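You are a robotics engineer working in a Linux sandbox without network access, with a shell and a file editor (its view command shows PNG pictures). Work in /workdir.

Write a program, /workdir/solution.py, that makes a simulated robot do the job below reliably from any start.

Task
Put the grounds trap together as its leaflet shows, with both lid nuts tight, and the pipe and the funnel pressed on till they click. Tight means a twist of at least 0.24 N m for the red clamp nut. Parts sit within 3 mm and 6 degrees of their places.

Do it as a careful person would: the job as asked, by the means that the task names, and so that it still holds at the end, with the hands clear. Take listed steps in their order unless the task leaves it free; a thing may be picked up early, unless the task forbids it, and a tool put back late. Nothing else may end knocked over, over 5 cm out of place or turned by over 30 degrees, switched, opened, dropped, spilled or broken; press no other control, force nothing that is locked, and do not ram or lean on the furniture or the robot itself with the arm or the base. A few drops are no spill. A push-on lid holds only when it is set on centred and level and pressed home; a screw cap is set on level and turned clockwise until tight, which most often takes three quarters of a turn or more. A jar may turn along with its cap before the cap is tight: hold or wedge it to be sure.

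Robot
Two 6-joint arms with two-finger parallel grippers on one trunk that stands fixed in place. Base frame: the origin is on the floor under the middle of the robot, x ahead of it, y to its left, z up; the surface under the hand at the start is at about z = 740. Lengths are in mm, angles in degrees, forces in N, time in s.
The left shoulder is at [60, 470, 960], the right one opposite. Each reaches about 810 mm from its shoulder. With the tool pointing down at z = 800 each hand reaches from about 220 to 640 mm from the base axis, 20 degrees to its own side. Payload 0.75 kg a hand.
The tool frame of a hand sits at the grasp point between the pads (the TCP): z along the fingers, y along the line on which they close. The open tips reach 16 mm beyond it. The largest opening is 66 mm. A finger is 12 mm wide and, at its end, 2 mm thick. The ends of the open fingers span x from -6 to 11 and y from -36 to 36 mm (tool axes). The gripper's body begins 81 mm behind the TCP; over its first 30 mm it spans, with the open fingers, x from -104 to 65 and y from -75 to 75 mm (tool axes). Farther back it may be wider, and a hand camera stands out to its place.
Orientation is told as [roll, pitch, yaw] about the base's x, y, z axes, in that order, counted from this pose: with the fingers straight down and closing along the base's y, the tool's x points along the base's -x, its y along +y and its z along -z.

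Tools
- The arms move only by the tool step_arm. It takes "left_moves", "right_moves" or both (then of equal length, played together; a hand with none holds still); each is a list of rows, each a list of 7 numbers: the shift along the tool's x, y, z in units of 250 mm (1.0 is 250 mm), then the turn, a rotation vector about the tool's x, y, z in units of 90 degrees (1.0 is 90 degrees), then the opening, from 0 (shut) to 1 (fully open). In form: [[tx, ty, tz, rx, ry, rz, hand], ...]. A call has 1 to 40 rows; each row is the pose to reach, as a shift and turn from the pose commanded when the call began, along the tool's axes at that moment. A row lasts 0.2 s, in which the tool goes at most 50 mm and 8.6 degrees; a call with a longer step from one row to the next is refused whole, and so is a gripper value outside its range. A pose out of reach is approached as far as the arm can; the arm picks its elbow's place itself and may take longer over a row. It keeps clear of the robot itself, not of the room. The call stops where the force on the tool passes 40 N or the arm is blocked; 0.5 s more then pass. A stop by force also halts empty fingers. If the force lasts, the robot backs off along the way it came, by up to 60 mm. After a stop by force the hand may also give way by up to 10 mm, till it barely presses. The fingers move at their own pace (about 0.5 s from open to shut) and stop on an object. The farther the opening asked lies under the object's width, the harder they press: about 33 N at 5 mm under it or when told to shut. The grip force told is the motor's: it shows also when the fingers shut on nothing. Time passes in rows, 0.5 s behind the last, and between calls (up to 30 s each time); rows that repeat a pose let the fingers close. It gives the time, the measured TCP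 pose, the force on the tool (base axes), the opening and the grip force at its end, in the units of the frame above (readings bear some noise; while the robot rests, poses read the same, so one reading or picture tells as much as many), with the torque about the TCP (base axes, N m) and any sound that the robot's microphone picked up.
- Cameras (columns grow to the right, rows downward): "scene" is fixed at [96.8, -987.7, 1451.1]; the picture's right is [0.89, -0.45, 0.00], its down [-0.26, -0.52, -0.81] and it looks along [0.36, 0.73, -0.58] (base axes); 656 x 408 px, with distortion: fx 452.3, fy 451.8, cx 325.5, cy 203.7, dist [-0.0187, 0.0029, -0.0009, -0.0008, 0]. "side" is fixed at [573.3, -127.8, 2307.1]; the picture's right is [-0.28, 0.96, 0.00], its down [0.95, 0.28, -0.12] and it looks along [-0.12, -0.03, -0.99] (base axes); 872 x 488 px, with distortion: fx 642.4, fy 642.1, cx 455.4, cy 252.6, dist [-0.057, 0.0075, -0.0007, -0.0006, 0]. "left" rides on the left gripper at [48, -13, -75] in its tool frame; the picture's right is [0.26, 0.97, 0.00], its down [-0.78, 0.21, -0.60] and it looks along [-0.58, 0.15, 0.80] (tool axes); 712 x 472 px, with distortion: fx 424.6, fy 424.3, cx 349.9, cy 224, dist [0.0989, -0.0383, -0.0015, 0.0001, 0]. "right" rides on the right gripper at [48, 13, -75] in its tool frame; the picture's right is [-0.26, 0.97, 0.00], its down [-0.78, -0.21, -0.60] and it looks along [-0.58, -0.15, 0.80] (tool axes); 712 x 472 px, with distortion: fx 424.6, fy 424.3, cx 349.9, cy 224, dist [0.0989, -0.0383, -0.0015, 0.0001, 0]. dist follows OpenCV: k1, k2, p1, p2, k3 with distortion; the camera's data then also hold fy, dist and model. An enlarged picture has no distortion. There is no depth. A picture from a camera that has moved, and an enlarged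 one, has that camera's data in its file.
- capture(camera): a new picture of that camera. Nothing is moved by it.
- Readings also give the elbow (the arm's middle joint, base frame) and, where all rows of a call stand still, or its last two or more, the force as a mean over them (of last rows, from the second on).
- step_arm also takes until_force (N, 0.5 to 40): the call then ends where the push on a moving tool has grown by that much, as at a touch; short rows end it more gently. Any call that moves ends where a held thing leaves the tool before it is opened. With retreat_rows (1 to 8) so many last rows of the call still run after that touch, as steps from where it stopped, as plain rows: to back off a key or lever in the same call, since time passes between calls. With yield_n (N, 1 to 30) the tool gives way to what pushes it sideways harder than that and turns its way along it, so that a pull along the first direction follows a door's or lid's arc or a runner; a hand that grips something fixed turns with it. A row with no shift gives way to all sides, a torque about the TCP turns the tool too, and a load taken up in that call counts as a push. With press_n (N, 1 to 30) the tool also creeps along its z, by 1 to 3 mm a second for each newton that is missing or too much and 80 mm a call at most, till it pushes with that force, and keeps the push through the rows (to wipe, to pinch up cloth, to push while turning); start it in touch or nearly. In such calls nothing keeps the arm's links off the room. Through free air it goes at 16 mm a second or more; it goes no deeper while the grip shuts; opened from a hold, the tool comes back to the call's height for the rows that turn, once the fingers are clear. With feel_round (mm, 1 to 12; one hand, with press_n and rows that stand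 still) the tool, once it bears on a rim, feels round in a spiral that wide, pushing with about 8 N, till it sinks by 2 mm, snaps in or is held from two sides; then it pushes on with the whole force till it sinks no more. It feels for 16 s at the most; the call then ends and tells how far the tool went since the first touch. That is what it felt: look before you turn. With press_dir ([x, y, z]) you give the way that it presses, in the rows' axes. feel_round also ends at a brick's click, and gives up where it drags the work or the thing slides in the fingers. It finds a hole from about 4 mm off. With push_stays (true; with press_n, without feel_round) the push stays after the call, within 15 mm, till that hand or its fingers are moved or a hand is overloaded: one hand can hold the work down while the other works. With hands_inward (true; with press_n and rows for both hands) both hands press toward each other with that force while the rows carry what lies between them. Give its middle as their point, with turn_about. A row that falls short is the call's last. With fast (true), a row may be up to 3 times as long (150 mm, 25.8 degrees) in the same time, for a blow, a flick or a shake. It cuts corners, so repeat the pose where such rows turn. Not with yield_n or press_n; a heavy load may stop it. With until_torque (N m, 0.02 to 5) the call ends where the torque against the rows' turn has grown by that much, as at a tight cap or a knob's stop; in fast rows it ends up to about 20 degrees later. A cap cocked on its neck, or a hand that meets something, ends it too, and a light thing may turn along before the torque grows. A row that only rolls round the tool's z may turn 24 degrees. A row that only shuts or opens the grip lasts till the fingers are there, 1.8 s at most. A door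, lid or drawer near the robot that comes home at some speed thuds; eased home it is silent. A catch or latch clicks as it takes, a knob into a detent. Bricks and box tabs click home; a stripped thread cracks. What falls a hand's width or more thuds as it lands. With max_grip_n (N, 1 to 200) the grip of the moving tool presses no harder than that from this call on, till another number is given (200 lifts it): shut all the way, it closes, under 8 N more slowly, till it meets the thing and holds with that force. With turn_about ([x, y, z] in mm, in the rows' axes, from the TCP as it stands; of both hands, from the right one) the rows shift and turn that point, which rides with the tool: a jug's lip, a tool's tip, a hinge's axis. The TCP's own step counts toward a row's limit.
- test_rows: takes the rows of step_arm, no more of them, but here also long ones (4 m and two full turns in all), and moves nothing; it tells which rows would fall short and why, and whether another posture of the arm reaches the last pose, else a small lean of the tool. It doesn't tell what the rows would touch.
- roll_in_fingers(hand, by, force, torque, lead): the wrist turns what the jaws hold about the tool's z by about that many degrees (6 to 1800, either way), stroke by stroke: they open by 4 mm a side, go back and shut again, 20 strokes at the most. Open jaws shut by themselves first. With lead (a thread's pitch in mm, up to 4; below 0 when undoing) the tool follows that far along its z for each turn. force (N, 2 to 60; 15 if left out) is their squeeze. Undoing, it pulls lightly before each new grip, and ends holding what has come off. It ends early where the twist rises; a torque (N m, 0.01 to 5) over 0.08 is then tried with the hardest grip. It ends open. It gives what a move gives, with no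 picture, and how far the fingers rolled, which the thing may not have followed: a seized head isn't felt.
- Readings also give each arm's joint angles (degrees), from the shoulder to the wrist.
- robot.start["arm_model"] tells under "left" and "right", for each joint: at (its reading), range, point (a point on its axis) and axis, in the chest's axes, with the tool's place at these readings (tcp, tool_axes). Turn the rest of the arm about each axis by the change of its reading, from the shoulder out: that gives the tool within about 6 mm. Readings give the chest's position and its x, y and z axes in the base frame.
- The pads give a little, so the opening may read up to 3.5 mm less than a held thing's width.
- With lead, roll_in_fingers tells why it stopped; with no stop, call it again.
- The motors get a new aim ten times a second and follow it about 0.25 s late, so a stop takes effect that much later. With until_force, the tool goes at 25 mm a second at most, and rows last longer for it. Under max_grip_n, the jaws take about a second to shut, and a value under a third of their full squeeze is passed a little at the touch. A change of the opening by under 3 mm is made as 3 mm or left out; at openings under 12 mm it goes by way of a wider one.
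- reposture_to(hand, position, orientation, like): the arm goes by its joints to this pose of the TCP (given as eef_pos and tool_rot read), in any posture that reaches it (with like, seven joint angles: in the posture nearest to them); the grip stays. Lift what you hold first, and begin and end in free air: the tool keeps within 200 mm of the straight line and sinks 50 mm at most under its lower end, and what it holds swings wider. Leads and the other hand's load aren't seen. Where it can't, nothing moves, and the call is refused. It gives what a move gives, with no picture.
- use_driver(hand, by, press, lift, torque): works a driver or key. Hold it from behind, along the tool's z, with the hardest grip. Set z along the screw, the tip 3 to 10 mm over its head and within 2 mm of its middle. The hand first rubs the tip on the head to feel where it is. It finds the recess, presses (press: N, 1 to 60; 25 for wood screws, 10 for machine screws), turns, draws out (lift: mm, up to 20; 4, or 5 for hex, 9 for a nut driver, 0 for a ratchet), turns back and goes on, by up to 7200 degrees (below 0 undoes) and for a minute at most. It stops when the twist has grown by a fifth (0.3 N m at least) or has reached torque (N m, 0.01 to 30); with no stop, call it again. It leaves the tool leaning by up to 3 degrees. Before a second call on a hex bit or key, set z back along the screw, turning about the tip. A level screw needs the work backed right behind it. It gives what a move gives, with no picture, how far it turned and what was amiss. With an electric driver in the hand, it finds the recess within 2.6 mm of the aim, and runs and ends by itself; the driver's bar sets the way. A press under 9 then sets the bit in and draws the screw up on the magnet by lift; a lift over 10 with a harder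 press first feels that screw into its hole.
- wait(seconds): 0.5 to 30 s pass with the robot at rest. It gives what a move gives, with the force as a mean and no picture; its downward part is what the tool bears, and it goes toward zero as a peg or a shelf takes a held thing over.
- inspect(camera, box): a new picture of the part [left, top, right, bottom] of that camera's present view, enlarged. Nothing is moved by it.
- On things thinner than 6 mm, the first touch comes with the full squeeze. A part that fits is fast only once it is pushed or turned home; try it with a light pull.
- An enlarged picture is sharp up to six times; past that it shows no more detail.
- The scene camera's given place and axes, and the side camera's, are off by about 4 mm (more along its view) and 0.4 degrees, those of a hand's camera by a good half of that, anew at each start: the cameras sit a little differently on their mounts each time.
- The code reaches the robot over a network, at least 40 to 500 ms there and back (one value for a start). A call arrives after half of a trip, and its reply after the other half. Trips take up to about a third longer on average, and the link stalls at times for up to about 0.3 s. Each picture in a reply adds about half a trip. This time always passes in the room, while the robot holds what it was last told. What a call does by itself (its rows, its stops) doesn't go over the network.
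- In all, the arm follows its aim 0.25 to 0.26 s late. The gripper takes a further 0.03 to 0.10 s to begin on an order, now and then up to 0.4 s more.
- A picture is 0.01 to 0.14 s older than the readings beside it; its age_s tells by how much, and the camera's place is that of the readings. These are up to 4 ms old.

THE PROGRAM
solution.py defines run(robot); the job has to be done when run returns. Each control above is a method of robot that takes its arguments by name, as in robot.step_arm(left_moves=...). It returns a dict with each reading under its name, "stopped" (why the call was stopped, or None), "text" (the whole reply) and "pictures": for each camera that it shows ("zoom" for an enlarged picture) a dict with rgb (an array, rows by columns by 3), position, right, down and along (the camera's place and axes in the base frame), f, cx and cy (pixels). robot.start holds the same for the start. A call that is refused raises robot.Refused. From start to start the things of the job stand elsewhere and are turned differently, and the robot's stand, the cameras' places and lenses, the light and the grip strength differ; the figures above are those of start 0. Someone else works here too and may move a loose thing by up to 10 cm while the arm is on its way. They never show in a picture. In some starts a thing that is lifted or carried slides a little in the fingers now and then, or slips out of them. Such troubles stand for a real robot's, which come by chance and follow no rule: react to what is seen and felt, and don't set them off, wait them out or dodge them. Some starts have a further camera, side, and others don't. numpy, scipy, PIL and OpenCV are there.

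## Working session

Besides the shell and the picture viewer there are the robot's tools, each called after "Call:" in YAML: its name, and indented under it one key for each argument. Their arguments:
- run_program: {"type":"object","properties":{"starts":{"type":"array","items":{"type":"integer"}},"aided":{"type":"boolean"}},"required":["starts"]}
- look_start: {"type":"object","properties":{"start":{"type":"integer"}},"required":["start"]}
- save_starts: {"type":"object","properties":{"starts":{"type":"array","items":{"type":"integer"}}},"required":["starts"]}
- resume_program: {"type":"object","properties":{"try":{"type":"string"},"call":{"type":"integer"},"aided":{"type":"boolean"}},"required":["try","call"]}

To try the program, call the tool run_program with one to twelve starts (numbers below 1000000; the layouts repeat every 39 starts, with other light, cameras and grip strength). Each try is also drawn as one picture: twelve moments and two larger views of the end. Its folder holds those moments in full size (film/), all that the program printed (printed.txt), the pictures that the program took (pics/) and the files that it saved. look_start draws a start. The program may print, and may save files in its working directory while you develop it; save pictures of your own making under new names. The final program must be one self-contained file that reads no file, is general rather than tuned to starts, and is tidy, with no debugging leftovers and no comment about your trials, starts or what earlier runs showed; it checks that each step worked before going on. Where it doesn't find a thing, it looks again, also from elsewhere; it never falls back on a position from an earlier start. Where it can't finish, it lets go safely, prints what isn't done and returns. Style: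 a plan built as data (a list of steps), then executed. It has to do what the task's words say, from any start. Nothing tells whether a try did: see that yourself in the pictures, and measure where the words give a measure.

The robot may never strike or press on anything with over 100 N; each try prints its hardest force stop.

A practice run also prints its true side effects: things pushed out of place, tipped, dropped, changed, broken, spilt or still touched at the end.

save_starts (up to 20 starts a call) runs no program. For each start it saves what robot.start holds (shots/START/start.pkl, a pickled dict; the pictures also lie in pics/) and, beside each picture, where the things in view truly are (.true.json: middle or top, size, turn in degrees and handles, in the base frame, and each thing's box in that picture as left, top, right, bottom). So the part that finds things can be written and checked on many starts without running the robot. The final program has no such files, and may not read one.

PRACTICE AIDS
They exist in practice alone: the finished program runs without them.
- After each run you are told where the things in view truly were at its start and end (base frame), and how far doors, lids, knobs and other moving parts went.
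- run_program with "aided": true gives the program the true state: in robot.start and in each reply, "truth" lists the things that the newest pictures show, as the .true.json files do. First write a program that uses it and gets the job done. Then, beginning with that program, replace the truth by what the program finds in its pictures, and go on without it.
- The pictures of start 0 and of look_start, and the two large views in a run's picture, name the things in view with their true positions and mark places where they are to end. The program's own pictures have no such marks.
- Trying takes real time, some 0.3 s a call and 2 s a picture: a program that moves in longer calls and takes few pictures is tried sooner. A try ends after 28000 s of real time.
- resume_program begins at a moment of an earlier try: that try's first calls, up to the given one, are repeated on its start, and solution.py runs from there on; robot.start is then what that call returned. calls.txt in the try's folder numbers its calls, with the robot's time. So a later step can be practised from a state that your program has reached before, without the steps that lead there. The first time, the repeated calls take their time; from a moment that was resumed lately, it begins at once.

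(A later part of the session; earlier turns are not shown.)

```bash
cd /workdir; sed -n 100,113p runs/038_start92/dbg.txt | cut -c1-260; cat src/i_find.py
```

```text
[177] pushed False [ 0.1 -8.9 -5.1 -3.4 -0.2  0.1] [-0.9  0.4  0.6] 19.2
[180] pressed False TRUE [99.7  0.3 79. ] yaw 173.0 tilt 180.0
[180] TROUBLE Trouble('the standpipe did not click') 
[180] stopover standpipe [281.2  17.5 819.7] (array([330. , 585. , 759.5]), array([0., 1., 0.]))
[182] look 0.2s standp 0.56(290) d1.4/0.4
[185] grasp standpipe left 12 0 miss [ 0.6 -0.3  1.6 -0.2 -0.1  0. ] open 37.2 cost 17.5
[190] put down False [ 0.9  0.7 -2.   0.2 -0.1  0.2] F [-1.9 -1.   1. ]
[195] look 0.2s standp 0.00(287) d0.0/0.0
[195] TROUBLE Missing('the standpipe is not where it was') 
[198]   try standpipe [340. 619.] -90 match 0.45 seen 243
[198]   try standpipe [289. 572.] 0 match 0.00 seen 326
[198]   try standpipe [383. 442.] 180 match 0.00 seen 253
[198]   try standpipe [391. 364.] 180 match 0.00 seen 126
[200]   try standpipe [340. 619.] -90 match 0.56 seen 340


# ----------------------------------------------------------------------------------------------
# Finding parts whose place isn't known
# ----------------------------------------------------------------------------------------------

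class Levelled(View):
    """A view redrawn as a plan of the level at some height: what lies there keeps its shape anywhere."""

    CORNER, SIZE, GRID = np.array([140.0, -800.0]), (340, 780), 2.0

    def __init__(self, view, height):
        self.level = height
        grid = np.stack(np.meshgrid(*map(np.arange, self.SIZE)), -1) * self.GRID + self.CORNER
        pixels = view.project(np.dstack([grid, np.full(grid.shape[:2], height)]))
        rgb = cv2.remap(cv2.GaussianBlur(view.rgb, (0, 0), 0.6), pixels.astype(np.float32), None, cv2.INTER_LINEAR)
        super().__init__({'rgb': rgb, 'f': 250, 'cx': 0, 'cy': 0}, lambda: (view.T, None))
        self.free, self.grain = view.shows(pixels).astype(np.uint8), view.grain

    def project(self, points):
        rays = points - self.eye()
        return ((self.eye() + rays * (self.level - self.eye()[2]) / rays[..., 2:])[..., :2] - self.CORNER) / self.GRID

    def shows(self, pixels):
        return np.ones(pixels.shape[:-1], bool)

    def patches(self, tint, least):
        """The middles of the patches of a colour that cover at least so many square mm."""
        seen = self.tones[self.free > 0]
        colour = self.tones[..., 1:] - np.median(seen[seen[:, 0] >= np.median(seen[:, 0])], axis=0)[1:]
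        along = colour @ unit(np.array(tint))
        mask = (along > 0.45 * norm(tint)) & (along > 0.93 * np.linalg.norm(colour, axis=2)) & (self.free > 0)
        mask = cv2.morphologyEx(mask.astype(np.uint8), cv2.MORPH_CLOSE, np.ones((5, 5), np.uint8))
        _, _, stats, middles = cv2.connectedComponentsWithStats(mask)
        return middles[1:][stats[1:, cv2.CC_STAT_AREA] * self.GRID ** 2 > least] * self.GRID + self.CORNER

    def squares(self, size):
        """The middles of the squares of a grid that the view reaches into."""
        places = np.argwhere(self.free)[::20, ::-1] * self.GRID + self.CORNER
        return np.unique(np.rint(places / size), axis=0) * size


def may_lie(cell, part, T):
    """Whether a part can rest at T: on the bench or the lid, and off the other parts."""
    points = apply(T, 0.8 * part.points + 0.2 * part.middle)
    points[:, 2] = part.corners(T)[:, 2].min() + 2
    others = [other for other in cell.known() if other.name not in (part.name, 'standpipe') and other.holder is not part]
    others += [body for name, body in cell.fixtures.items() if name != ('rack' if 'baffle' in part.name else part.name)]
    if points[0, 2] > TABLE + RIM:
        borne = cell.clearance(points.mean(0, keepdims=True) - 5 * Z, [cell.lid]) < 0
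    else:
        borne = cell.bench is None or cell.on_bench(points, -45).all()
    return borne and cell.clearance(points, others, table=False) > 0


def sightings(cell, view, part, floor, count=4):
    """Poses on a level floor in which the edges of a part agree best with a view."""
    radius = norm(part.high[:2])
    plan = Levelled(view, floor + (np.median(part.points[:, 2]) if radius > 50 else 20))
    if plan.free.sum() < 500:
        return []
    blur = 2 + int(radius > 50)
    places = plan.squares(150) if part.tint is None else plan.patches(part.tint, radius ** 2 / 3)
    span, found = int((80 if part.tint is None else 0.6 * radius) / blur / plan.GRID) + 1, []
    for place, laying in itertools.product(places, part.layings(min(700 / radius, 15))):
        T = shifted(laying, (*place, floor))
        trace = Trace(plan, Ghost(part.shape, T))
        some = slice(None, None, len(trace.points) // 120 + 1)
        score = plan.sweep(trace.pixels[some], trace.normals[some], trace.lengths[some], span, blur)
        v, u = np.unravel_index(score.argmax(), score.shape)
        found.append((score[v, u], shifted(T, np.array([u - span, v - span, 0]) * blur * plan.GRID)))
    poses = []
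    for _, T in sorted(found, key=lambda entry: -entry[0])[:150]:
        fresh = all(norm(apply(T, part.middle) - apply(other, part.middle)) > 12 or abs(T[:3, 2] @ other[:3, 2]) < 0.8
                    for other in poses)
        if len(poses) < count and fresh and may_lie(cell, part, T) and looks_plain(view, part, T):
            poses.append(T)
    return poses


def looks_plain(view, part, T):
    """Whether a part without a tint shows no colour at T."""
    colours = view.sample(view.tones, view.project(apply(T, 0.6 * part.points + 0.4 * part.middle)))[:, 1:]
    return part.tint is not None or np.median(np.linalg.norm(colours, axis=1)) < 0.11


def try_poses(cell, view, part, poses, doubt):
    """Believe in that one of the poses which a view bears out best, if any does; gives its lead over the next."""
    beliefs, results = cell.beliefs, []
    start = beliefs.save()
    for T in poses:
        part.rest(T, doubt, 4)
        match = beliefs.lock(view, part, cell.screens())
        seen = Trace(view, part, cell.screens()).seen
        dbg('  try', part.name, T[:2, 3], '%.0f' % yaw_of(T), 'match %.2f seen %.0f' % (match, seen))
        if match > part.sure and seen > 4 * norm(part.high[:2]) and may_lie(cell, part, part.T):
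            results.append(((match - part.sure + 0.02) * seen, beliefs.save()))
        beliefs.restore(start)
    results.sort(key=lambda entry: -entry[0])
    part.known = bool(results)
    if results:
        beliefs.restore(results[0][1])
    part.refresh()
    view.refresh()
    return results[0][0] - max([0] + [merit for merit, _ in results[1:]]) if results else 0


def spot(cell, camera, view, part, doubt):
    """Look for a part in a view, and make sure of it in an enlarged one; of a white part, from elsewhere."""
    floors = [TABLE] + [TABLE + LID_TOP] * (cell.lid.fitted and part.tint is not None)
    if not try_poses(cell, view, part, [T for floor in floors for T in sightings(cell, view, part, floor)], doubt):
        return
    half_turn = [part.T @ flat(0, 0, 0, 180)] if len(part.turns) == 1 else []
    if not half_turn:
        if part.tint is None:
            arm = min(cell.arms.values(), key=lambda arm: norm(arm.links.shoulder - part.centre()))
            cell.park(arm.other)
            cell.watch(arm, [part], anew=True)
            camera = arm.name
        view, = cell.views([camera], part.corners())
    part.known = try_poses(cell, view, part, [part.T] + half_turn, doubt) > (12 if half_turn else 5 if part.tint else 25)


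def stations(cell, near):
    """Cameras to search with, one after the other; hand cameras are brought over a part of the bench."""
    targets = [(480, -90), (480, 140), (420, 400), (420, -330), (270, 170), (270, -90), (290, 450), (600, 300), (330, -520)]
    targets = [np.array([x, y, TABLE]) for x, y in targets]
    if near is not None:
        targets = [near] + sorted(targets, key=lambda target: norm(target - near))
    for turn, elevations in enumerate(((75, 85), (50, 60))):
        for target in targets:
            for arm in sorted(cell.arms.values(), key=lambda arm: norm(arm.links.shoulder - target) * (1 - 2 * turn)):
                options = [] if arm.held else cell.vantages(arm, target, (400, 440), elevations)
                options = [q for q in options if arm.tool(q)[2, 3] > TABLE + 220]
                if options and (cell.bench is None or cell.on_bench(target, -60)):
                    cell.park(arm.other)
                    arm.asked = OPEN
                    cell.travel(arm, min(options, key=lambda q: norm((q - arm.parked) * (1, 1, 1, 1, 1, 0.3))))
                    yield arm.name
                    break
        for arm in cell.arms.values():
            cell.park(arm)
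        yield from cell.cameras


def find_rack(cell, camera):
    """The white baffle stands in the rack next to the orange one; the two give the bench's frame."""
    orange, white = cell.parts['orange baffle'], cell.parts['white baffle']
    beside = [flat(*apply(orange.T, X * side * RACK_PITCH)[:2], orange.T[2, 3], yaw_of(orange.T)) for side in (-1, 1)]
    view, = cell.views([camera], np.vstack([white.corners(T) for T in beside]))
    white.known = try_poses(cell, view, white, beside, 3) > 20
    if white.known:
        across = orange.T[:3, 0] * np.sign((orange.centre() - white.centre()) @ orange.T[:3, 0])
        cell.set_bench(flat(*white.T[:2, 3], TABLE, np.degrees(np.arctan2(-across[0], across[1]))))


def search(cell, parts, near=None, doubt=8):
    """Look from one place after the other till all the parts are found."""
    for part in parts:
        part.known = False
    for camera in stations(cell, near) if parts else ():
        view, = cell.views([camera])
        for part in parts:
            if not part.known and part.name != 'white baffle':
                spot(cell, camera, view, part, doubt)
            elif not part.known and cell.parts['orange baffle'].known:
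                find_rack(cell, camera)
        for part in parts:
            part.known = part.known and bool(may_lie(cell, part, part.T))
        if all(part.known for part in parts):
            break
    if not all(part.known for part in parts):
        raise Trouble('could not find the ' + ', the '.join(part.name for part in parts if not part.known))
```

```bash
cd /workdir; cat src/h_cell.py
```

```text
# ----------------------------------------------------------------------------------------------
# The cell: the parts and where they go, what is in the way, and looking
# ----------------------------------------------------------------------------------------------

FAR = 40.0
BENCH = (-290.0, -800.0), (412.0, 272.0)  # the free part of the bench, seen from the white baffle in its rack


def spins(count):
    return [flat(0, 0, 0, 360 * k / count) for k in range(count)]


def grips_at(height, leans, across=(0,), back=0):
    """Tool poses so far back from a point on a part's axis, leaning about the line of closing, which is turned from y."""
    return [pose(Z * height, rot(Z * yaw) @ rot(Y * lean) @ DOWN) @ pose(-Z * back) for yaw in across for lean in leans]


class Part(Body):
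    """A part of the kit.

    seats: its poses in the tank's frame once fitted; entry: how far above that it begins to engage.
    grips: tool poses in its own frame; width: its size between the fingers; turns: the turns that leave it the same.
    stands: the ways it can rest on the table; tint: how much redder and yellower than the table it is, if at all.
    drags: tool poses by which it can be dragged, though not lifted, and the opening for them.
    """

    def __init__(self, beliefs, name, shape, seat=(0, 0, 0), top=0.0, grips=(), turns=1, width=0.0, tint=None):
        super().__init__(beliefs, shape)
        self.name, self.seats, self.entry, self.tint = name, [pose(seat)], top - seat[2], tint
        self.grips, self.turns, self.stands = np.array(grips), np.array(spins(turns)), [pose()]
        self.width, self.opening, self.round = width, min(width + 16, OPEN), turns > 2
        self.low, self.high = shape.bounds()
        self.middle = np.array([0, 0, self.high[2] / 2])
        self.points = thinned(np.vstack([shape.marks[:, :3], self.middle]), 8 + norm(self.high) / 12)
        self.known, self.fitted, self.sure, self.rooms = False, False, 0.52, {}
        self.way, self.taken_from, self.drags, self.drag_opening = self.seats[0], None, [], 24

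    def rest(self, T, doubt, turn=None):
        """Believe the part to lie at T, give or take so many mm and degrees."""
        lean = 2 if 'baffle' in self.name else 0.2
        self.put(T, [doubt, doubt, 0.3, lean, lean, doubt / 2 if turn is None else turn], pivot=self.middle)
        self.known = True

    def centre(self):
        return apply(self.T, self.middle)

    def corners(self, T=None):
        return apply(self.T if T is None else T, corners_of(self.low, self.high))

    def feet(self):
        """Points of its lower end in the axes of the tool that holds it; of a round part, the middle alone."""
        if self.round:
            return apply(self.value, [Z * self.high[2] * (self.way[2, 2] < 0)])
        if self.name == 'lid':
            return apply(self.value, [-X * STUD_X, X * STUD_X])
        return apply(self.value, corners_of(self.low, self.high)[::2])

    def layings(self, step):
        """The different poses in which it can rest at the origin, about step degrees apart."""
        poses = []
        for stand in self.stands:
            period = 360 / len(self.turns) if abs(stand[2, 2]) > 0.99 else 360
            poses += [flat(0, 0, 0, yaw) @ stand for yaw in np.arange(0, period, step)]
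        return poses


class Ghost:
    """A shape at some pose: a fixture, or a part where it might be."""

    def __init__(self, shape, T):
        self.shape, self.T = shape, T
        self.low, self.high = shape.bounds()

    def refresh(self):
        pass


def fixture(T, xs, ys, zs):
    shape = Shape()
    shape.box(xs, ys, zs)
    return Ghost(shape, T)


def platform_shape():
    """The robot's platform, which overhangs the bench, with the bases of both arms."""
    shape = Shape()
    shape.box((-300, 176), (-620, 620), (785, 836))
    for side in (-1, 1):
        shape.box((-40, 160), (side * 390, side * 550), (836, 990))
    return shape


def kit(beliefs):
    leans, flip = (0, -10, 10, -20, 20, -30, 30), pose(Z * 70, rot(X * 180))
    pipe_grips = grips_at(56, leans[:3]) + grips_at(42, (-45, 45)) + grips_at(44, (-65, 65, -85, 85), back=6)
    nut_grips = grips_at(10, (0,), back=7.5) + grips_at(10, (-12, 12, -25, 25, -38, 38), back=9)
    pipe = Part(beliefs, 'standpipe', pipe_shape(), (SPIGOT_X, 0, SPIGOT_FOOT), SPIGOT_TOP,
                pipe_grips + [flip @ grip for grip in pipe_grips], 48, 39)
    pipe.seats.append(pipe.seats[0] @ flip)
    pipe.sure = 0.45
    pipe.stands += [flip, pose((-35, 0, 19.5), rot(Y * 90))]
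    lid = Part(beliefs, 'lid', lid_shape(), (0, 0, LID_SEAT), STUD_TOP, grips_at(29, leans, (0, 180)), 1, 13)
    lid.drags, lid.drag_opening = pose(X * INLET_X) @ np.array(grips_at(18.5, (40, 44, 48, 52), range(0, 360, 5))), 44
    basket = Part(beliefs, 'basket', basket_shape(), (BASKET_X, 0, LEDGE), RIM, grips_at(71, leans), 2, 12, (-0.17, 0))
    basket.drags = [turn @ pose(place) @ grip for turn in basket.turns
                    for place, yaw in (((0, 75.5, 0), 0), ((50.5, 40, 0), 90), ((50.5, -40, 0), 90))
                    for grip in grips_at(73, (35, 50), (yaw, yaw + 180))]
    parts = [Part(beliefs, 'tank', tank_shape()), lid, basket]
    for name, tint in (('orange baffle', (0.19, 0.35)), ('white baffle', None)):
        parts.append(Part(beliefs, name, baffle_shape(tint is None), (SLOT_X[name], 0, FLOOR), RIM,
                          grips_at(109, (*leans, -40, 40), (90,)), 2, 12, tint))
        parts[-1].stands = [pose(Z * RACK_FLOOR)]
    parts.append(Part(beliefs, 'funnel', funnel_shape(), (INLET_X, 0, LID_TOP), LID_SEAT + INLET_TOP,
                      grips_at(48, leans[:5]), 24, 56, (-0.17, -0.35)))
    for name, x in (('first nut', -STUD_X), ('second nut', STUD_X)):
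        parts.append(Part(beliefs, name, nut_shape(), (x, 0, LID_TOP), STUD_TOP, nut_grips, 24, 33, (0.27, 0.16)))
        parts[-1].sure = 0.42
    return {part.name: part for part in parts + [pipe]}


def paced(path, poses, room, stride, turn):
    """A path's joint angles a row apart, with at most so many mm and degrees to a row; slower in little room."""
    steps = np.linalg.norm([gap(a, b) for a, b in zip(poses, poses[1:])], axis=2) if len(path) > 1 else np.zeros((0, 2))
    rows = np.maximum((steps / (stride, turn)).max(1), np.abs(np.diff(path, axis=0)).max(1) / turn)
    times = np.r_[0, np.cumsum(rows * np.where(room[1:] < FAR, 1.7, 1))]
    count = int(times[-1]) + 3
    speeds = np.minimum(np.minimum(np.arange(count), np.arange(count)[::-1]) * 0.35 + 0.35, 1)
    return list(np.array([np.interp(np.cumsum(speeds) / speeds.sum() * times[-1], times, joint) for joint in path.T]).T)


class Cell:
    """The robot, the parts and the fixtures, as far as they are known; whim is how much chance sways a choice of grip."""

    def __init__(self, robot):
        self.robot, self.beliefs = robot, Beliefs()
        self.arms = {name: Arm(robot, name, self.beliefs) for name in ('left', 'right')}
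        for arm, other in itertools.permutations(self.arms.values()):
            arm.other = other
        self.parts = kit(self.beliefs)
        self.tank, self.lid, self.bench, self.hemmed = self.parts['tank'], self.parts['lid'], None, []
        self.leaflet, self.fixtures = Part(self.beliefs, 'leaflet', leaflet_shape()), {'platform': Ghost(platform_shape(), pose())}
        self.dice, self.whim = np.random.default_rng(0), 0
        self.cameras, self.lenses = {}, {}
        for name, picture in robot.start['pictures'].items():
            self.lenses[name] = Lens(picture, np.eye(4))
            if name not in self.arms:
                self.cameras[name] = Body(self.beliefs)
                self.cameras[name].put(camera_pose(picture), [4.5] * 3 + [0.4] * 3)

    def known(self):
        parts = [part for part in self.parts.values() if part.known]
        for part in parts:
            part.refresh()
        return parts

    def screens(self):
        """What may hide a part from a camera."""
        return self.known() + [body for name, body in self.fixtures.items() if name != 'leaflet']

    def solids(self, *without):
        """What stands in the way, but for parts in a hand."""
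        held = [arm.held for arm in self.arms.values()]
        return [body for body in (*self.known(), *self.fixtures.values()) if body not in (*without, *held)]

    def trap_at(self, T):
        """The tank with its lid on, at some pose."""
        return [Ghost(part.shape, T @ part.seats[0]) for part in (self.tank, self.lid)]

    def set_bench(self, T):
        """Place the bench, the rack that is screwed to it and, until the leaflet is seen, the room behind the parts."""
        self.bench, self.fixtures['rack'] = T, fixture(T, (-62, 62), (-25, 81), (0, 32))
        self.fixtures.setdefault('leaflet', fixture(T, (190, 400), (-760, -180), (0, 280)))

    def on_bench(self, points, margin=15):
        """Whether points lie over the free part of the bench."""
        local = apply(inv(self.bench), points)[..., :2]
        return ((local > np.add(BENCH[0], margin)) & (local < np.subtract(BENCH[1], margin))).all(-1)

    def seat(self, part, seat):
        """A part's pose once it is fitted."""
        base = self.lid if part.name == 'funnel' and self.lid.fitted else self.tank
        base.refresh()
        return base.T @ inv(base.seats[0]) @ seat

    @staticmethod
    def clearance(points, solids, table=True):
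        """For each cloud of points, its distance from the solids and the table, up to FAR."""
        room = np.minimum(points[..., 2] - TABLE + 5, FAR) if table else np.full(points.shape[:-1], FAR)
        for body in solids:
            corners = apply(body.T, corners_of(body.low, body.high))
            near = points[..., 2] < corners[:, 2].max() + FAR
            for axis in (0, 1):
                near &= np.abs(points[..., axis] - corners[:, axis].mean()) < np.ptp(corners[:, axis]) / 2 + FAR
            if near.any():
                room[near] = np.minimum(room[near], body.shape.distances(apply(inv(body.T), points[near])))
        return room.min(-1)

    def hand_clearance(self, arm, poses, opening, solids, load=None, table=True):
        """The clearance of a hand, and of the part in it, at each of the poses."""
        points = arm.hand_points(opening)
        if load:
            points = np.vstack([points, apply(load.value, load.points)])
        return self.clearance(placed(np.reshape(poses, (-1, 4, 4)), points), solids, table)

    def arm_clearance(self, arm, q, other_q=None):
        """The distance between the two arms, with their loads."""
        sides = []
        for one, at in ((arm, q), (arm.other, arm.other.q if other_q is None else other_q)):
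            centres, radii = one.balls(at)
            if one.held:
                load = apply(one.tool(at) @ one.held.value, one.held.points[::2])
                centres, radii = np.vstack([centres, load]), np.r_[radii, np.full(len(load), 15)]
            sides.append((centres, radii))
        (a, r), (b, s) = sides
        return float((np.linalg.norm(a[:, None] - b, axis=2) - r[:, None] - s).min())

    def raised(self, arm, q, height):
        """Joint angles with the hand raised to a height, and drawn in as far as that needs."""
        T = arm.tool(q)
        if T[2, 3] >= height:
            return q
        inward = unit((arm.links.shoulder - T[:3, 3]) * (1, 1, 0))
        options, spare = arm.joints_for([shifted(T, Z * (height - T[2, 3]) + inward * k) for k in range(0, 160, 10)])
        return options[np.argmax(spare > 0)] if spare.max() > 0 else q

    def crossings(self, arm, start, goal):
        """Stops between two sets of joint angles: none, then ever higher ones, then by way of the parked posture."""
        for height in (0, 860, 900, 940, 980, 1030, 1080):
            stops = [self.raised(arm, q, height) for q in (start, goal)]
            yield stops
        yield [stops[0], *(np.r_[q[0], arm.parked[1:5], q[5]] for q in stops), stops[1]]

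    def route(self, arm, goal, detours=0):
        """A clear way for the joints to goal, or None. If all plain ways are tight, sidesteps are tried at both ends."""
        solids, opening, tips = self.solids(), max(arm.opening, arm.asked), np.array([arm.tool(), arm.tool(goal)])
        ends = self.hand_clearance(arm, tips, opening, solids, arm.held)
        apart = min(self.arm_clearance(arm, arm.q) - 3, 15)

        def survey(stops, least):
            """The share of the room it needs that a way has, and its rows, if that is more than least."""
            path = stops[-1:]
            for a, b in reversed(list(zip(stops, stops[1:]))):
                count = int(np.ceil(max(np.abs(b - a)[:3].sum() / 4.5, np.abs(b - a).sum() / 8)))
                path = list(np.linspace(a, b, count, endpoint=False)) + path
            poses = np.array([arm.tool(q) for q in path])
            fars = np.linalg.norm(poses[:, None, :3, 3] - tips[:, :3, 3], axis=2)
            needed = np.minimum((ends - 0.2 * np.abs(ends) + np.maximum(fars - 50, 0) / 4).min(1), 28)
            room = self.hand_clearance(arm, poses, opening, solids, arm.held)
            share = 1 - ((needed - room) / np.maximum(needed, 3)).max()
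            if share > least and all(self.arm_clearance(arm, q) > apart for q in path[1:]):
                return share, paced(np.array(path), poses, room, *(36, 7) if arm.held else (50, 17))
            return None

        best = 0.35, None
        for stops in self.crossings(arm, arm.q, goal):
            best = survey([arm.q, *stops, goal], best[0]) or best
            if best[0] >= 1:
                break
        dice, sides = self.dice, ([[arm.q]], [[goal]])
        for count in range(detours):
            if best[0] > 0.7:
                break
            branches = sides[count % 2]
            branch = branches[dice.integers(len(branches))]
            step = branch[-1] + dice.normal(0, (6, 6, 6, 10, 10, 8))
            if arm.joints_for(arm.tool(step))[1] > 0 and survey([branch[-1], step], max(best[0], 0.6)):
                branches.append(branch + [step])
                out, back = (side[-1] if side is branches or count % 4 > 1 else side[0] for side in sides)
                stops = list(self.crossings(arm, out[-1], back[-1]))[dice.choice((0, 4, 5, 7))]
                best = survey(out + stops + back[::-1], best[0]) or best
        return best[1]

    def travel(self, arm, goal, room=90):
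        """Take an arm to joint angles by a clear way; the other arm makes room if it has to."""
        if goal is not arm.parked and self.arm_clearance(arm, goal) < room:
            self.park(arm.other)
        arm.resync()
        if goal is not arm.parked and room and not self.route(arm, goal):
            self.park(arm.other)
        path = self.route(arm, goal, 300)
        if path is None:
            raise Trouble(f'no clear way for the {arm.name} arm')
        stopped = arm.follow(path, fast=not arm.held)
        if stopped:
            raise Trouble(f'the {arm.name} arm was stopped: {stopped}')

    def park(self, arm):
        if np.abs(arm.q - arm.parked).max() > 5:
            self.travel(arm, arm.parked)

    def locator(self, camera):
        arm = self.arms.get(camera)
        return partial(arm.locate_camera, arm.q) if arm else self.cameras[camera].locate

    def picture(self, camera, around):
        """A new picture, enlarged about some points if that is worth it."""
        lens, share = self.lenses[camera], 1.0
        lens.T, size = self.locator(camera)()[0], np.array([lens.width, lens.height])
        if around is not None:
            pixels = np.clip(lens.project(around), 0, size)
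            share = max((np.ptp(pixels, axis=0) / size).max() * 1.1, 1 / 6)
        if share < 0.8:
            corner = np.clip((pixels.min(0) + pixels.max(0) - share * size) / 2, 0, (1 - share) * size)
            box = [int(edge) for edge in (*corner, *(corner + share * size))]
            picture = self.robot.inspect(camera=camera, box=box)['pictures']['zoom']
        else:
            picture = self.robot.capture(camera=camera)['pictures'][camera]
        if camera in self.arms:
            self.arms[camera].read_picture(picture)
        return picture

    def views(self, cameras, around=None):
        """New views from the cameras, with the robot blanked out."""
        pictures = {camera: self.picture(camera, around) for camera in cameras}
        return [self.blanked(View(picture, self.locator(camera)), camera) for camera, picture in pictures.items()]

    def blanked(self, view, camera):
        for arm in self.arms.values():
            T, J = arm.locate()
            G = self.beliefs.relative(J, view.locate()[1], T[:3, 3])[:3]
            doubt, scale = np.sqrt(np.trace(G @ self.beliefs.P @ G.T)), view.f[0] / norm(T[:3, 3] - view.eye())
            for hull in finger_hulls(arm.opening) + body_hulls(arm.side) * (arm.name != camera):
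                view.blank(apply(T, hull), 2 + (doubt + 0.4) * scale)
            if arm.name != camera:
                centres, radii = arm.balls(arm.q)
                for k in (*range(5), *range(6, 11)):
                    corners = np.vstack([np.eye(3), -np.eye(3)]) * radii[k]
                    view.blank(np.vstack([centres[k] + corners, centres[k + 1] + corners]), doubt * scale)
        return view

    def look(self, cameras, parts, around=None):
        """Correct the beliefs by new pictures; gives the parts that were found, each with the cameras that saw it."""
        views = self.views(cameras, around)
        pairs = self.beliefs.observe(views, parts, self.screens())
        return {part: [camera for camera, view in zip(cameras, views) if (view, part) in pairs] for _, part in pairs}

    def vantages(self, arm, target, distances, elevations):
        """Joint angles at which the arm's camera faces a target, with room all round."""
        poses = []
        for azimuth, elevation, distance in itertools.product(range(0, 360, 15), elevations, distances):
            facing = rot(Z * azimuth) @ rot(X * (-90 - elevation))
            poses.append(pose(target - distance * facing[:, 2], facing @ rot(X * -8)) @ inv(arm.mount))
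        options, spare = arm.joints_for(poses)
        poses, options = np.array(poses)[spare > 10], options[spare > 10]
        return options[self.hand_clearance(arm, poses, arm.opening, self.solids()) > 30] if len(poses) else options

    def sights(self, arm, options, parts):
        """How good a view of all the parts the arm's camera has from each set of joint angles."""
        lens, other, screens, merits = self.lenses[arm.name], arm.other, self.screens(), []
        centres, radii = other.balls(other.q)
        hand = apply(other.tool(), other.hand_points(other.opening)[::3])
        centres, radii = np.vstack([centres[:12], hand]), np.r_[radii[:12], np.full(len(hand), 12)]
        for q in options:
            lens.T, seen = arm.tool(q) @ arm.mount, 1.0
            for part in parts:
                trace, balls = Trace(lens, part, screens), centres - lens.eye()
                rays = unit(apply(part.T, trace.points) - lens.eye())
                hidden = ((balls ** 2).sum(1) - (rays @ balls.T) ** 2 < radii ** 2).any(1)
                seen *= trace.lengths[~hidden].sum() ** (1 / len(parts))
            merits.append(seen / np.sqrt(max(norm(lens.eye() - parts[0].centre()), 300)))
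        return np.array(merits)

    def watch(self, arm, parts, keep_from=(), anew=False):
        """Bring an arm's camera to a good view of parts, clear of where the other arm is to go."""
        self.known()
        target, arm.asked = parts[0].centre(), OPEN
        options = self.vantages(arm, target, (300, 380, 460), (25, 35) if 'nut' in parts[0].name else (30, 45, 60))
        options = [q for q in options if np.abs(q - arm.q).max() > 20] if anew else [arm.q, *options]
        options = [q for q in options if all(self.arm_clearance(arm, q, at) > 30 for at in (None, *keep_from))]
        merits = self.sights(arm, options, parts) * [1 - np.abs(q - arm.q).max() / 800 for q in options]
        for k in np.argsort(merits)[::-1][:8]:
            if options[k] is arm.q:
                return arm.grip(OPEN) if arm.opening < OPEN - 3 else None
            if self.route(arm, options[k]):
                return self.travel(arm, options[k], room=0)
        self.park(arm)
```

```bash
cd /workdir; cat src/e_belief.py; cat /tmp/fakeall.txt
```

```text
# ----------------------------------------------------------------------------------------------
# Beliefs: one Kalman filter over the poses of parts and cameras and the arms' errors
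# ----------------------------------------------------------------------------------------------

def twists(point, axes=np.eye(3)):
    """Twists about the base's origin of unit shifts along axes and unit turns about them at point."""
    J = np.zeros((6, 6))
    J[:3, :3] = J[3:, 3:] = axes
    J[:3, 3:] = np.radians(np.cross(point, axes.T)).T
    return J


class Numbers:
    """Some numbers among the beliefs."""

    def __init__(self, beliefs, spread):
        self.value, self.spread = np.zeros(len(spread)), np.array(spread, float)
        beliefs.add(self, spread)

    def nudge(self, step):
        self.value = self.value + step


class Body:
    """A pose among the beliefs: of a fixed camera or a part, which may be in an arm's hand.

    It counts as seen where a view shows at least so many mm of its edges, and enough of them match.
    """

    least, enough = 40.0, 0.4

    def __init__(self, beliefs, shape=None):
        self.beliefs, self.shape, self.holder, self.pivot = beliefs, shape, None, np.zeros(3)
        self.value = self.T = np.eye(4)
        beliefs.add(self, np.zeros(6))

    def put(self, T, spread, holder=None, pivot=(0, 0, 0)):
        """Start afresh at pose T; spread is the doubt in its shifts and its turns about pivot.

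        With a holder, T and spread are in the axes of that arm's tool.
        """
        self.value, self.holder, self.pivot = T, holder, np.array(pivot, float)
        self.beliefs.reset(self, spread)
        self.refresh()

    def nudge(self, step):
        self.value = shifted(turned(self.value, step[3:], apply(self.value, self.pivot)), step[:3])

    def locate(self):
        """The pose in the base frame, and its twist for a change in each of the beliefs."""
        parent, J = self.holder.locate() if self.holder else (np.eye(4), self.beliefs.no_twist())
        T = parent @ self.value
        J[:, self.slot] = twists(apply(T, self.pivot), parent[:3, :3])
        return T, J

    def refresh(self):
        self.T, self.J = self.locate()


class Beliefs:
    """All that is estimated, with its covariance P, and the ways to correct it by pictures."""

    def __init__(self):
        self.blocks, self.P, self.moved = [], np.zeros((0, 0)), np.zeros(0)
        self.chance = np.random.default_rng(0)

    def add(self, block, spread):
        block.slot = slice(len(self.P), len(self.P) + len(spread))
        self.blocks.append(block)
        self.P, self.moved = np.pad(self.P, (0, len(spread))), np.pad(self.moved, (0, len(spread)))
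        self.reset(block, spread)

    def no_twist(self):
        return np.zeros((6, len(self.P)))

    def reset(self, block, spread, keep=0.0):
        """Keep only a share of what ties a block to the others, and add to its doubt."""
        self.P = self.P.copy()
        self.P[block.slot] *= keep
        self.P[:, block.slot] *= keep
        self.P[block.slot, block.slot] += np.diag(np.square(spread))

    def loosen(self, block, spread):
        self.reset(block, spread, 1.0)

    def save(self):
        return self.P, self.moved, [block.value for block in self.blocks]

    def restore(self, saved):
        self.P, self.moved, values = saved
        for block, value in zip(self.blocks, values):
            block.value = value

    @staticmethod
    def relative(J, other, point):
        """Shift and turn, about point, of one thing against another for a change in each belief."""
        return twists(-point) @ (J - other)

    def doubt(self, body, other, point):
        """Standard deviation of body's shift and turn against other, about point."""
        G = self.relative(body.locate()[1], other.locate()[1], point)
        return np.sqrt(np.maximum(np.diag(G @ self.P @ G.T), 0))

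    def _step(self, pulls, origin):
        """One Gauss-Newton step on pulls, with P as the covariance about origin; gives the surprise."""
        rows, Hs, gs = [], [], []
        for trace, (H, g) in pulls:
            sight = trace.centre - trace.view.eye()
            floor = np.diag(np.repeat([0.7, 0.15] if trace.view.stale else [0.12, 0.04], 3) ** 2)
            floor[:3, :3] += np.outer(sight, sight) * 0.002 ** 2
            soften = np.linalg.inv(np.eye(6) + H @ floor)
            rows.append(self.relative(trace.body.J, trace.view.J, trace.centre))
            Hs.append(soften @ H)
            gs.append(soften @ g)
        G, H, done = np.vstack(rows), block_diag(*Hs), self.moved - origin
        PG = self.P @ G.T
        gain = np.linalg.inv(np.eye(len(H)) + H @ G @ PG)
        strain = gain @ (np.concatenate(gs) + H @ G @ done)
        step = PG @ strain - done
        self.moved = self.moved + step
        for block in self.blocks:
            block.nudge(step[block.slot])
        for item in {item for trace, _ in pulls for item in (trace.view, trace.body)}:
            item.refresh()
        self._gained = PG, gain @ H
        return float(strain @ G @ PG @ strain)

    def _fit(self, pairs, screens, reaches, origin):
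        """Lay the bodies' edges on those of the views; gives the last traces and the surprise."""
        traces, surprise = [], 0.0
        for reach in reaches:
            traces = [trace for trace in (Trace(view, body, screens) for view, body in pairs) if trace.seen > 15]
            if not traces:
                return [], 0.0
            for trace in traces:
                trace.search(reach)
            for narrow in (0.6, 0.5, 0.4, 0.33, 0.25, 0.25):
                surprise = self._step([(trace, trace.pull(narrow)) for trace in traces], origin)
        PG, weight = self._gained
        self.P = self.P - PG @ ((weight + weight.T) / 2) @ PG.T
        return traces, surprise

    def _guesses(self, trace, count):
        """Likely shifts and turns of a body in a view, and the reach (mm) that a fit from them needs."""
        G = self.relative(trace.body.J, trace.view.J, trace.centre)
        cover = G @ self.P @ G.T + 1e-6 * np.eye(6)
        some = np.arange(0, len(trace.points), len(trace.points) // 160 + 1)
        flow, scale = trace.flow()[some], float(np.median(trace.scale))
        slide = flow.mean(0)
        wander = slide @ cover @ slide.T
        bend = np.sqrt(np.einsum('nij,jk,nik->n', flow - slide, cover, flow - slide).mean())
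        far = np.sqrt(np.linalg.eigvalsh(wander)[-1])
        if max(far, bend) < max(0.7 * scale, 1.2):
            return [np.zeros(6)], 2.5
        blur = int(np.clip(max(far / 5, bend / 4, scale * 0.7), 1, 8))
        span = int(min(3.2 * far, 220) / blur) + 2
        shifts = np.stack(np.meshgrid(*[np.arange(-span, span + 1) * blur] * 2), -1)
        follow = cover @ slide.T @ np.linalg.inv(wander)
        unlikely = np.einsum('abi,ij,abj->ab', shifts, np.linalg.inv(wander + blur ** 2 * np.eye(2)), shifts)
        shapes = self.chance.multivariate_normal(np.zeros(6), cover, int(np.clip(8 * (bend / blur) ** 2, 1, 60)))
        shapes[0], found = 0, []
        for twist in shapes - shapes @ (follow @ slide).T:
            moved = shifted(turned(trace.body.T, twist[3:], trace.centre), twist[:3])
            pixels = trace.view.project(apply(moved, trace.points[some]))
            score = trace.view.sweep(pixels, trace.normals[some], trace.lengths[some], span, blur) - 0.006 * unlikely
            for _ in range(count):
                v, u = np.unravel_index(score.argmax(), score.shape)
                found.append((score[v, u], pixels + shifts[v, u] - trace.pixels[some]))
                score[max(v - 2, 0):v + 3, max(u - 2, 0):u + 3] = -np.inf
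        ways = []
        for _, way in sorted(found, key=lambda entry: -entry[0]):
            if len(ways) < count and all(np.abs(way - other).mean() > 1.5 * blur for other in ways):
                ways.append(way)
        A = flow.reshape(-1, 6)
        solver = np.linalg.solve(A.T @ A + len(A) * 0.1 * blur ** 2 * np.linalg.inv(cover), A.T)
        return [solver @ way.ravel() for way in ways], float(np.clip(2.5 * blur / scale, 3, 12))

    def lock(self, view, body, screens, count=3):
        """Look for a body in a view, about where it is believed to be; gives the match if found, else 0."""
        for item in (view, body, *screens):
            item.refresh()
        trace = Trace(view, body, screens)
        if trace.seen < body.least:
            return 0.0
        start = best = self.save()
        merit, match = -np.inf, 0.0
        guesses, reach = self._guesses(trace, count)
        for twist in guesses:
            firm = np.diag([1e2] * 6)
            self._step([(trace, (firm, firm @ twist))], start[1])
            for screen in screens:
                screen.refresh()
            traces, surprise = self._fit([(view, body)], screens, sorted({reach, 2.5, 1.2}, reverse=True), start[1])
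            if traces and traces[0].seen >= body.least and surprise < 45:
                share = traces[0].match()
                if share > body.enough and share - 0.004 * surprise > merit:
                    merit, match, best = share - 0.004 * surprise, share, self.save()
            self.restore(start)
            view.refresh()
            body.refresh()
        self.restore(best)
        for item in (view, body, *screens):
            item.refresh()
        return match

    def observe(self, views, bodies, screens):
        """Correct the beliefs by the views; gives the match of each view and body that agree."""
        P, origin = self.P, self.moved
        matches = {(view, body): self.lock(view, body, screens) for body in bodies
                   for view in sorted(views, key=lambda view: -Trace(view, body, screens).seen)}
        matches = {pair: match for pair, match in matches.items() if match}
        if len(matches) > 1:
            locked, self.P = self.save(), P
            if not self._fit(list(matches), screens, (2, 1.2), origin)[0]:
                self.restore(locked)
        for item in (*views, *screens):
            item.refresh()
        return matches
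```

```bash
cd /workdir; cat src/k_tank.py
```

```text
# ----------------------------------------------------------------------------------------------
# Sliding the tank to where the hands reach all its seats; it is too heavy to lift
# ----------------------------------------------------------------------------------------------

NUDGE = np.array([0.6, 0.6, 0, 0, 0, 0.15])  # how far a part may have shifted on the bench unnoticed
SLIDE_FORCE, SLIDE_RADIUS, WALL_GRIP, STROKE = 11.0, 119.0, 112.0, 3.0
WALLS = ([((x, side * 84, WALL_GRIP), 0) for side in (-1, 1) for x in (-105, -75, -45, 17, 80, 105)]
         + [((side * 139, y, WALL_GRIP), 90) for side in (-1, 1) for y in (-42, 42)])


def passable(cell, poses):
    """Whether the tank stays on the bench and off what can't be moved aside."""
    stays = [*cell.fixtures.values(), *cell.hemmed] + [part for part in cell.known() if 'baffle' in part.name and not part.holder]
    outlines = [apply(body.T, corners_of(body.low, body.high)[[0, 2, 6, 4, 0]]) for body in stays]
    points = np.vstack([np.linspace(a, b, int(norm(a - b) / 22) + 2) for line in outlines for a, b in zip(line, line[1:])])
    poses = np.concatenate([cell.tank.T[None], poses])
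    feet = placed(poses, corners_of((-140, -85, 0), (140, 85, 0))[::2])
    near = apply(inv(cell.bench), feet)[..., 0].min(1)
    good = (near > min(near[0] - 1, BENCH[0][0])) & cell.on_bench(feet, -40).all(1)
    good[0] = True
    room = room_for_tank(poses[good], points[(points[:, 0] > 170) & (np.abs(points[:, 1]) < 600)]).min(1)
    good[good] = room >= min(room[0] - 1, 14)
    return good[1:]


def in_the_way(cell, poses):
    """How much there is to be moved aside, or stays hemmed in, with the tank at each of the poses."""
    costs = np.zeros(len(poses))
    for part in loose_parts(cell):
        room = room_for_tank(poses, apply(part.T, part.points)).min(1)
        costs += np.maximum(110 - room, 0) if part in cell.hemmed else (room < MARGIN) * (3 + (norm(part.high) / 40) ** 2)
    return costs


def job_costs(cell, poses):
    """How hard the rest of the job is with the tank at each of the poses."""
    costs, left = np.zeros(len(poses)), [part for part in cell.known() if part is not cell.tank and not part.fitted]
    for part in sorted(left, key=lambda part: ('baffle' not in part.name, len(part.turns))):
        live = np.isfinite(costs)
        now = np.minimum(rough_costs(cell, part, [part.T])[0], np.inf if 'baffle' in part.name else REGRIP + norm(part.high) / 3)
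        costs[live] += (now + fitting_costs(cell, part, poses[live])).min((1, 2))
    costs[np.isfinite(costs)] += in_the_way(cell, poses[np.isfinite(costs)])
    return costs


class Chart:
    """The cost of the job with the tank at the poses of a grid on the bench: if it stays there, and at best."""

    FIRST, STEPS, SHAPE = np.array([-230, -520, 0]), np.array([15, 20, 10]), (28, 30, 36)

    def __init__(self, cell):
        self.bench, places = cell.bench, self.FIRST + np.indices(self.SHAPE).reshape(3, -1).T * self.STEPS
        poses = np.array(spins(self.SHAPE[2]) * (self.SHAPE[0] * self.SHAPE[1]))
        poses[:, :2, 3] = places[:, :2]
        poses = cell.bench @ poses
        free, stay, toll = passable(cell, poses), np.full(len(poses), np.inf), np.full(len(poses), np.inf)
        stay[free], toll[free] = job_costs(cell, poses[free]), 0.4 + in_the_way(cell, poses[free]) / 15
        self.poses, self.stay, toll = poses.reshape(*self.SHAPE, 4, 4), stay.reshape(self.SHAPE), toll.reshape(self.SHAPE)
        self.moves = np.indices((3, 3, 3)).reshape(3, -1).T - 1
        self.best, before = self.stay, None
        while not np.array_equal(self.best, before):
            before, padded = self.best, np.pad(self.best, ((1, 1), (1, 1), (0, 0)), constant_values=np.inf)
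            for move in self.moves[self.moves.any(1)]:
                self.best = np.minimum(self.best, np.roll(padded, move, (0, 1, 2))[1:-1, 1:-1] + toll * norm(move))

    def _index(self, T):
        local = inv(self.bench) @ T
        return (np.r_[local[:2, 3], yaw_of(local) % 360] - self.FIRST) / self.STEPS

    def prospects(self, poses):
        """The best that can be had from each pose."""
        index, known = np.array([self._index(T) for T in poses]).T, np.isfinite(self.best)
        weight, total = (map_coordinates(layer, index, order=1, mode='grid-wrap')
                         for layer in (known.astype(float), np.where(known, self.best, 0)))
        return np.where(weight > 0.02, total / np.maximum(weight, 0.02) + 1 - weight, np.inf)

    def way_on(self, T):
        """The poses by which the tank would best go on from T."""
        index, way = np.rint(self._index(T)).astype(int), []
        while not way or self.best[tuple(index)] < self.stay[tuple(index)]:
            near = (index + self.moves) % self.SHAPE
            index = near[self.best[tuple(near.T)].argmin()]
            way.append(self.poses[tuple(index)])
        return way


def strokes(cell, chart):
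    """Pulls and pushes on the walls, best first: the cost after each, the point, the wall's turn, the force, the way."""
    here, options = cell.tank.T, []
    for (point, yaw), side, angle in itertools.product(WALLS, (-90, 90), range(-45, 46, 15)):
        force = rot(Z * (yaw + side + angle))[:, 0]
        spin = np.cross(point, force)[2] / SLIDE_RADIUS ** 2
        share = 5 / norm(force + spin * np.cross(Z, point))
        way = np.array(list(itertools.accumulate([here] + [flat(*force * share, np.degrees(spin * share))] * 30, np.matmul)))
        clear = int(np.cumprod(passable(cell, way)).sum())
        options += [(abs(angle) / 90, point, yaw, force, way[:count]) for count in range(4, clear + 1, 3)]
    ends = np.array([option[-1][-1] for option in options] + [here])
    costs = np.minimum(job_costs(cell, ends), chart.prospects(ends) + STROKE)
    return sorted([(cost + slant, *rest) for cost, (slant, *rest) in zip(costs, options)], key=lambda option: option[0])


def next_stroke(cell, chart, worst):
    """The best stroke that a hand can make, unless it leaves worst to do: the arm, its grip, the force, the way."""
    opening = cell.tank.drag_opening
    for cost, point, yaw, force, way in strokes(cell, chart):
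        if cost >= worst:
            break
        grips = pose(point) @ np.array(grips_at(0, (0, -15, 15, -28, 28), (yaw, yaw + 180)))
        costs = [tool_costs(cell, arm, opening, way[0] @ grips, LIFT, cell.solids()) + reach_costs(arm, way[-1] @ grips, LIFT)
                 for arm in cell.arms.values()]
        side, grip = np.unravel_index(np.argmin(costs), np.shape(costs))
        arm = list(cell.arms.values())[side]
        if costs[side][grip] < 30 and room_costs(cell, arm, opening, way[::3] @ grips[grip], cell.solids(cell.tank)).max() < 5:
            return arm, grips[grip], force * SLIDE_FORCE, way
    return None


def clear_way(cell, way):
    """Move the parts that lie in the tank's way, or couldn't be fitted from where they are once it has gone it."""
    for part in sorted(loose_parts(cell), key=lambda part: -norm(part.high)) * 5:
        goal, trap = fitting_costs(cell, part, way[-1:])[0], cell.trap_at(way[-1])
        later = grip_costs(cell, part, part.T, solids=cell.solids(part, cell.tank) + trap).min(2)
        blocks = room_for_tank(way, apply(part.T, part.points)).min() < MARGIN
        if (blocks or (later + goal).min() > 35) and not move_on(cell, part, goal, way) and blocks:
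            move_on(cell, part, np.zeros(goal.shape), way)


def slide(cell, part, arm, grip, force, way):
    """Grip a part, draw it along a way on the bench with a force (in its own axes), and see where it has got to."""
    cell.park(arm.other)
    arm.asked = OPEN
    cell.travel(arm, arm.joints_for(backed(part.T @ grip, STANDOFF))[0])
    cell.beliefs.loosen(part, NUDGE)
    if part not in cell.look([arm.name], [part]):
        raise Missing(part)
    way = part.T @ inv(way[0]) @ way
    arm.asked = part.drag_opening
    arm.move(backed(way[0] @ grip, 38), tolerance=2.5)
    arm.move(way[0] @ grip, step=8, tolerance=2.5)
    arm.grip(0)
    ramp = np.minimum(np.arange(1, len(way) + 1) / 3, 1)
    arm.follow(arm.joints_for(way @ grip)[0], free=False, forces=way[:, :3, :3] @ force * ramp[:, None])
    dbg('slid', part.name, arm.name, grip[:3, 3], force, len(way), 'miss', np.r_[gap(way[-1] @ grip, arm.tool())], 'F', arm.force, arm.opening)
    arm.ease()
    arm.grip(part.drag_opening)
    part.rest(shifted(way[-1], gap(way[-1] @ grip, arm.tool())[0] * (1, 1, 0)), 5 + len(way) / 4, 2 + len(way) / 6)
    draw_back(arm)
    cell.watch(arm, [part])
    if part not in cell.look([arm.name], [part]):
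        raise Missing(part)


def draw_near(cell, part):
    """Drag a part that can't be lifted where it lies to where it can."""
    moves = np.array(list(itertools.product(range(-180, 181, 30), range(-180, 181, 30), range(-60, 61, 20))))
    ends = np.array([shifted(turned(part.T, Z * yaw), (x, y, 0)) for x, y, yaw in moves])
    costs = rough_costs(cell, part, ends).min((1, 2)) + np.linalg.norm(moves * (1, 1, 2), axis=1) / 60
    solids, grips = cell.solids(part), np.array(part.drags)
    for end in ends[costs.argsort()[:np.isfinite(costs).sum()]]:
        way = np.array([between(part.T, end, share) for share in np.linspace(0, 1, 25)])
        if cell.on_bench(end[:3, 3], 45) and cell.clearance(placed(way, part.points), solids, table=False).min() > 12:
            for arm in cell.arms.values():
                effort = sum(tool_costs(cell, arm, part.drag_opening, T @ grips, 0, solids) for T in way[::8])
                if np.isfinite(effort.min()) and np.isfinite(grip_costs(cell, part, end).min()):
                    return slide(cell, part, arm, grips[effort.argmin()], np.zeros(3), way)
    return None


def bring_tank(cell):
    for part in hemmed_parts(cell):
        if len(part.drags):
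            draw_near(cell, part)
    stuck = []
    for count in range(10):
        cell.hemmed = hemmed_parts(cell) + stuck
        pair_nuts(cell, cell.tank.T)
        chart, cost = Chart(cell), job_costs(cell, cell.tank.T[None])[0]
        stroke = next_stroke(cell, chart, cost - STROKE - count)
        dbg('chart', cell.tank.T[:2, 3], '%.0f stay %.1f best %.1f' % (yaw_of(cell.tank.T), cost, chart.prospects([cell.tank.T])[0]),
            'goal', chart.way_on(cell.tank.T)[-1][:2, 3], '%.0f' % yaw_of(chart.way_on(cell.tank.T)[-1]), stroke and (stroke[-1][-1][:2, 3], '%.0f' % yaw_of(stroke[-1][-1])))
        if stroke is None:
            break
        way = stroke[-1]
        if job_costs(cell, way[-1:])[0] > chart.prospects(way[-1:])[0] + STROKE:
            way = np.array([*way, *chart.way_on(way[-1])])
        pair_nuts(cell, way[-1])
        clear_way(cell, way)
        blocking = [part for part in loose_parts(cell) if room_for_tank(stroke[-1], apply(part.T, part.points)).min() < 5]
        stuck = stuck + blocking if blocking else []
        if not blocking:
            slide(cell, cell.tank, *stroke)
    if np.isinf(job_costs(cell, cell.tank.T[None])[0]):
        raise Trouble('the tank cannot be brought within reach')
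    clear_way(cell, cell.tank.T[None])
```

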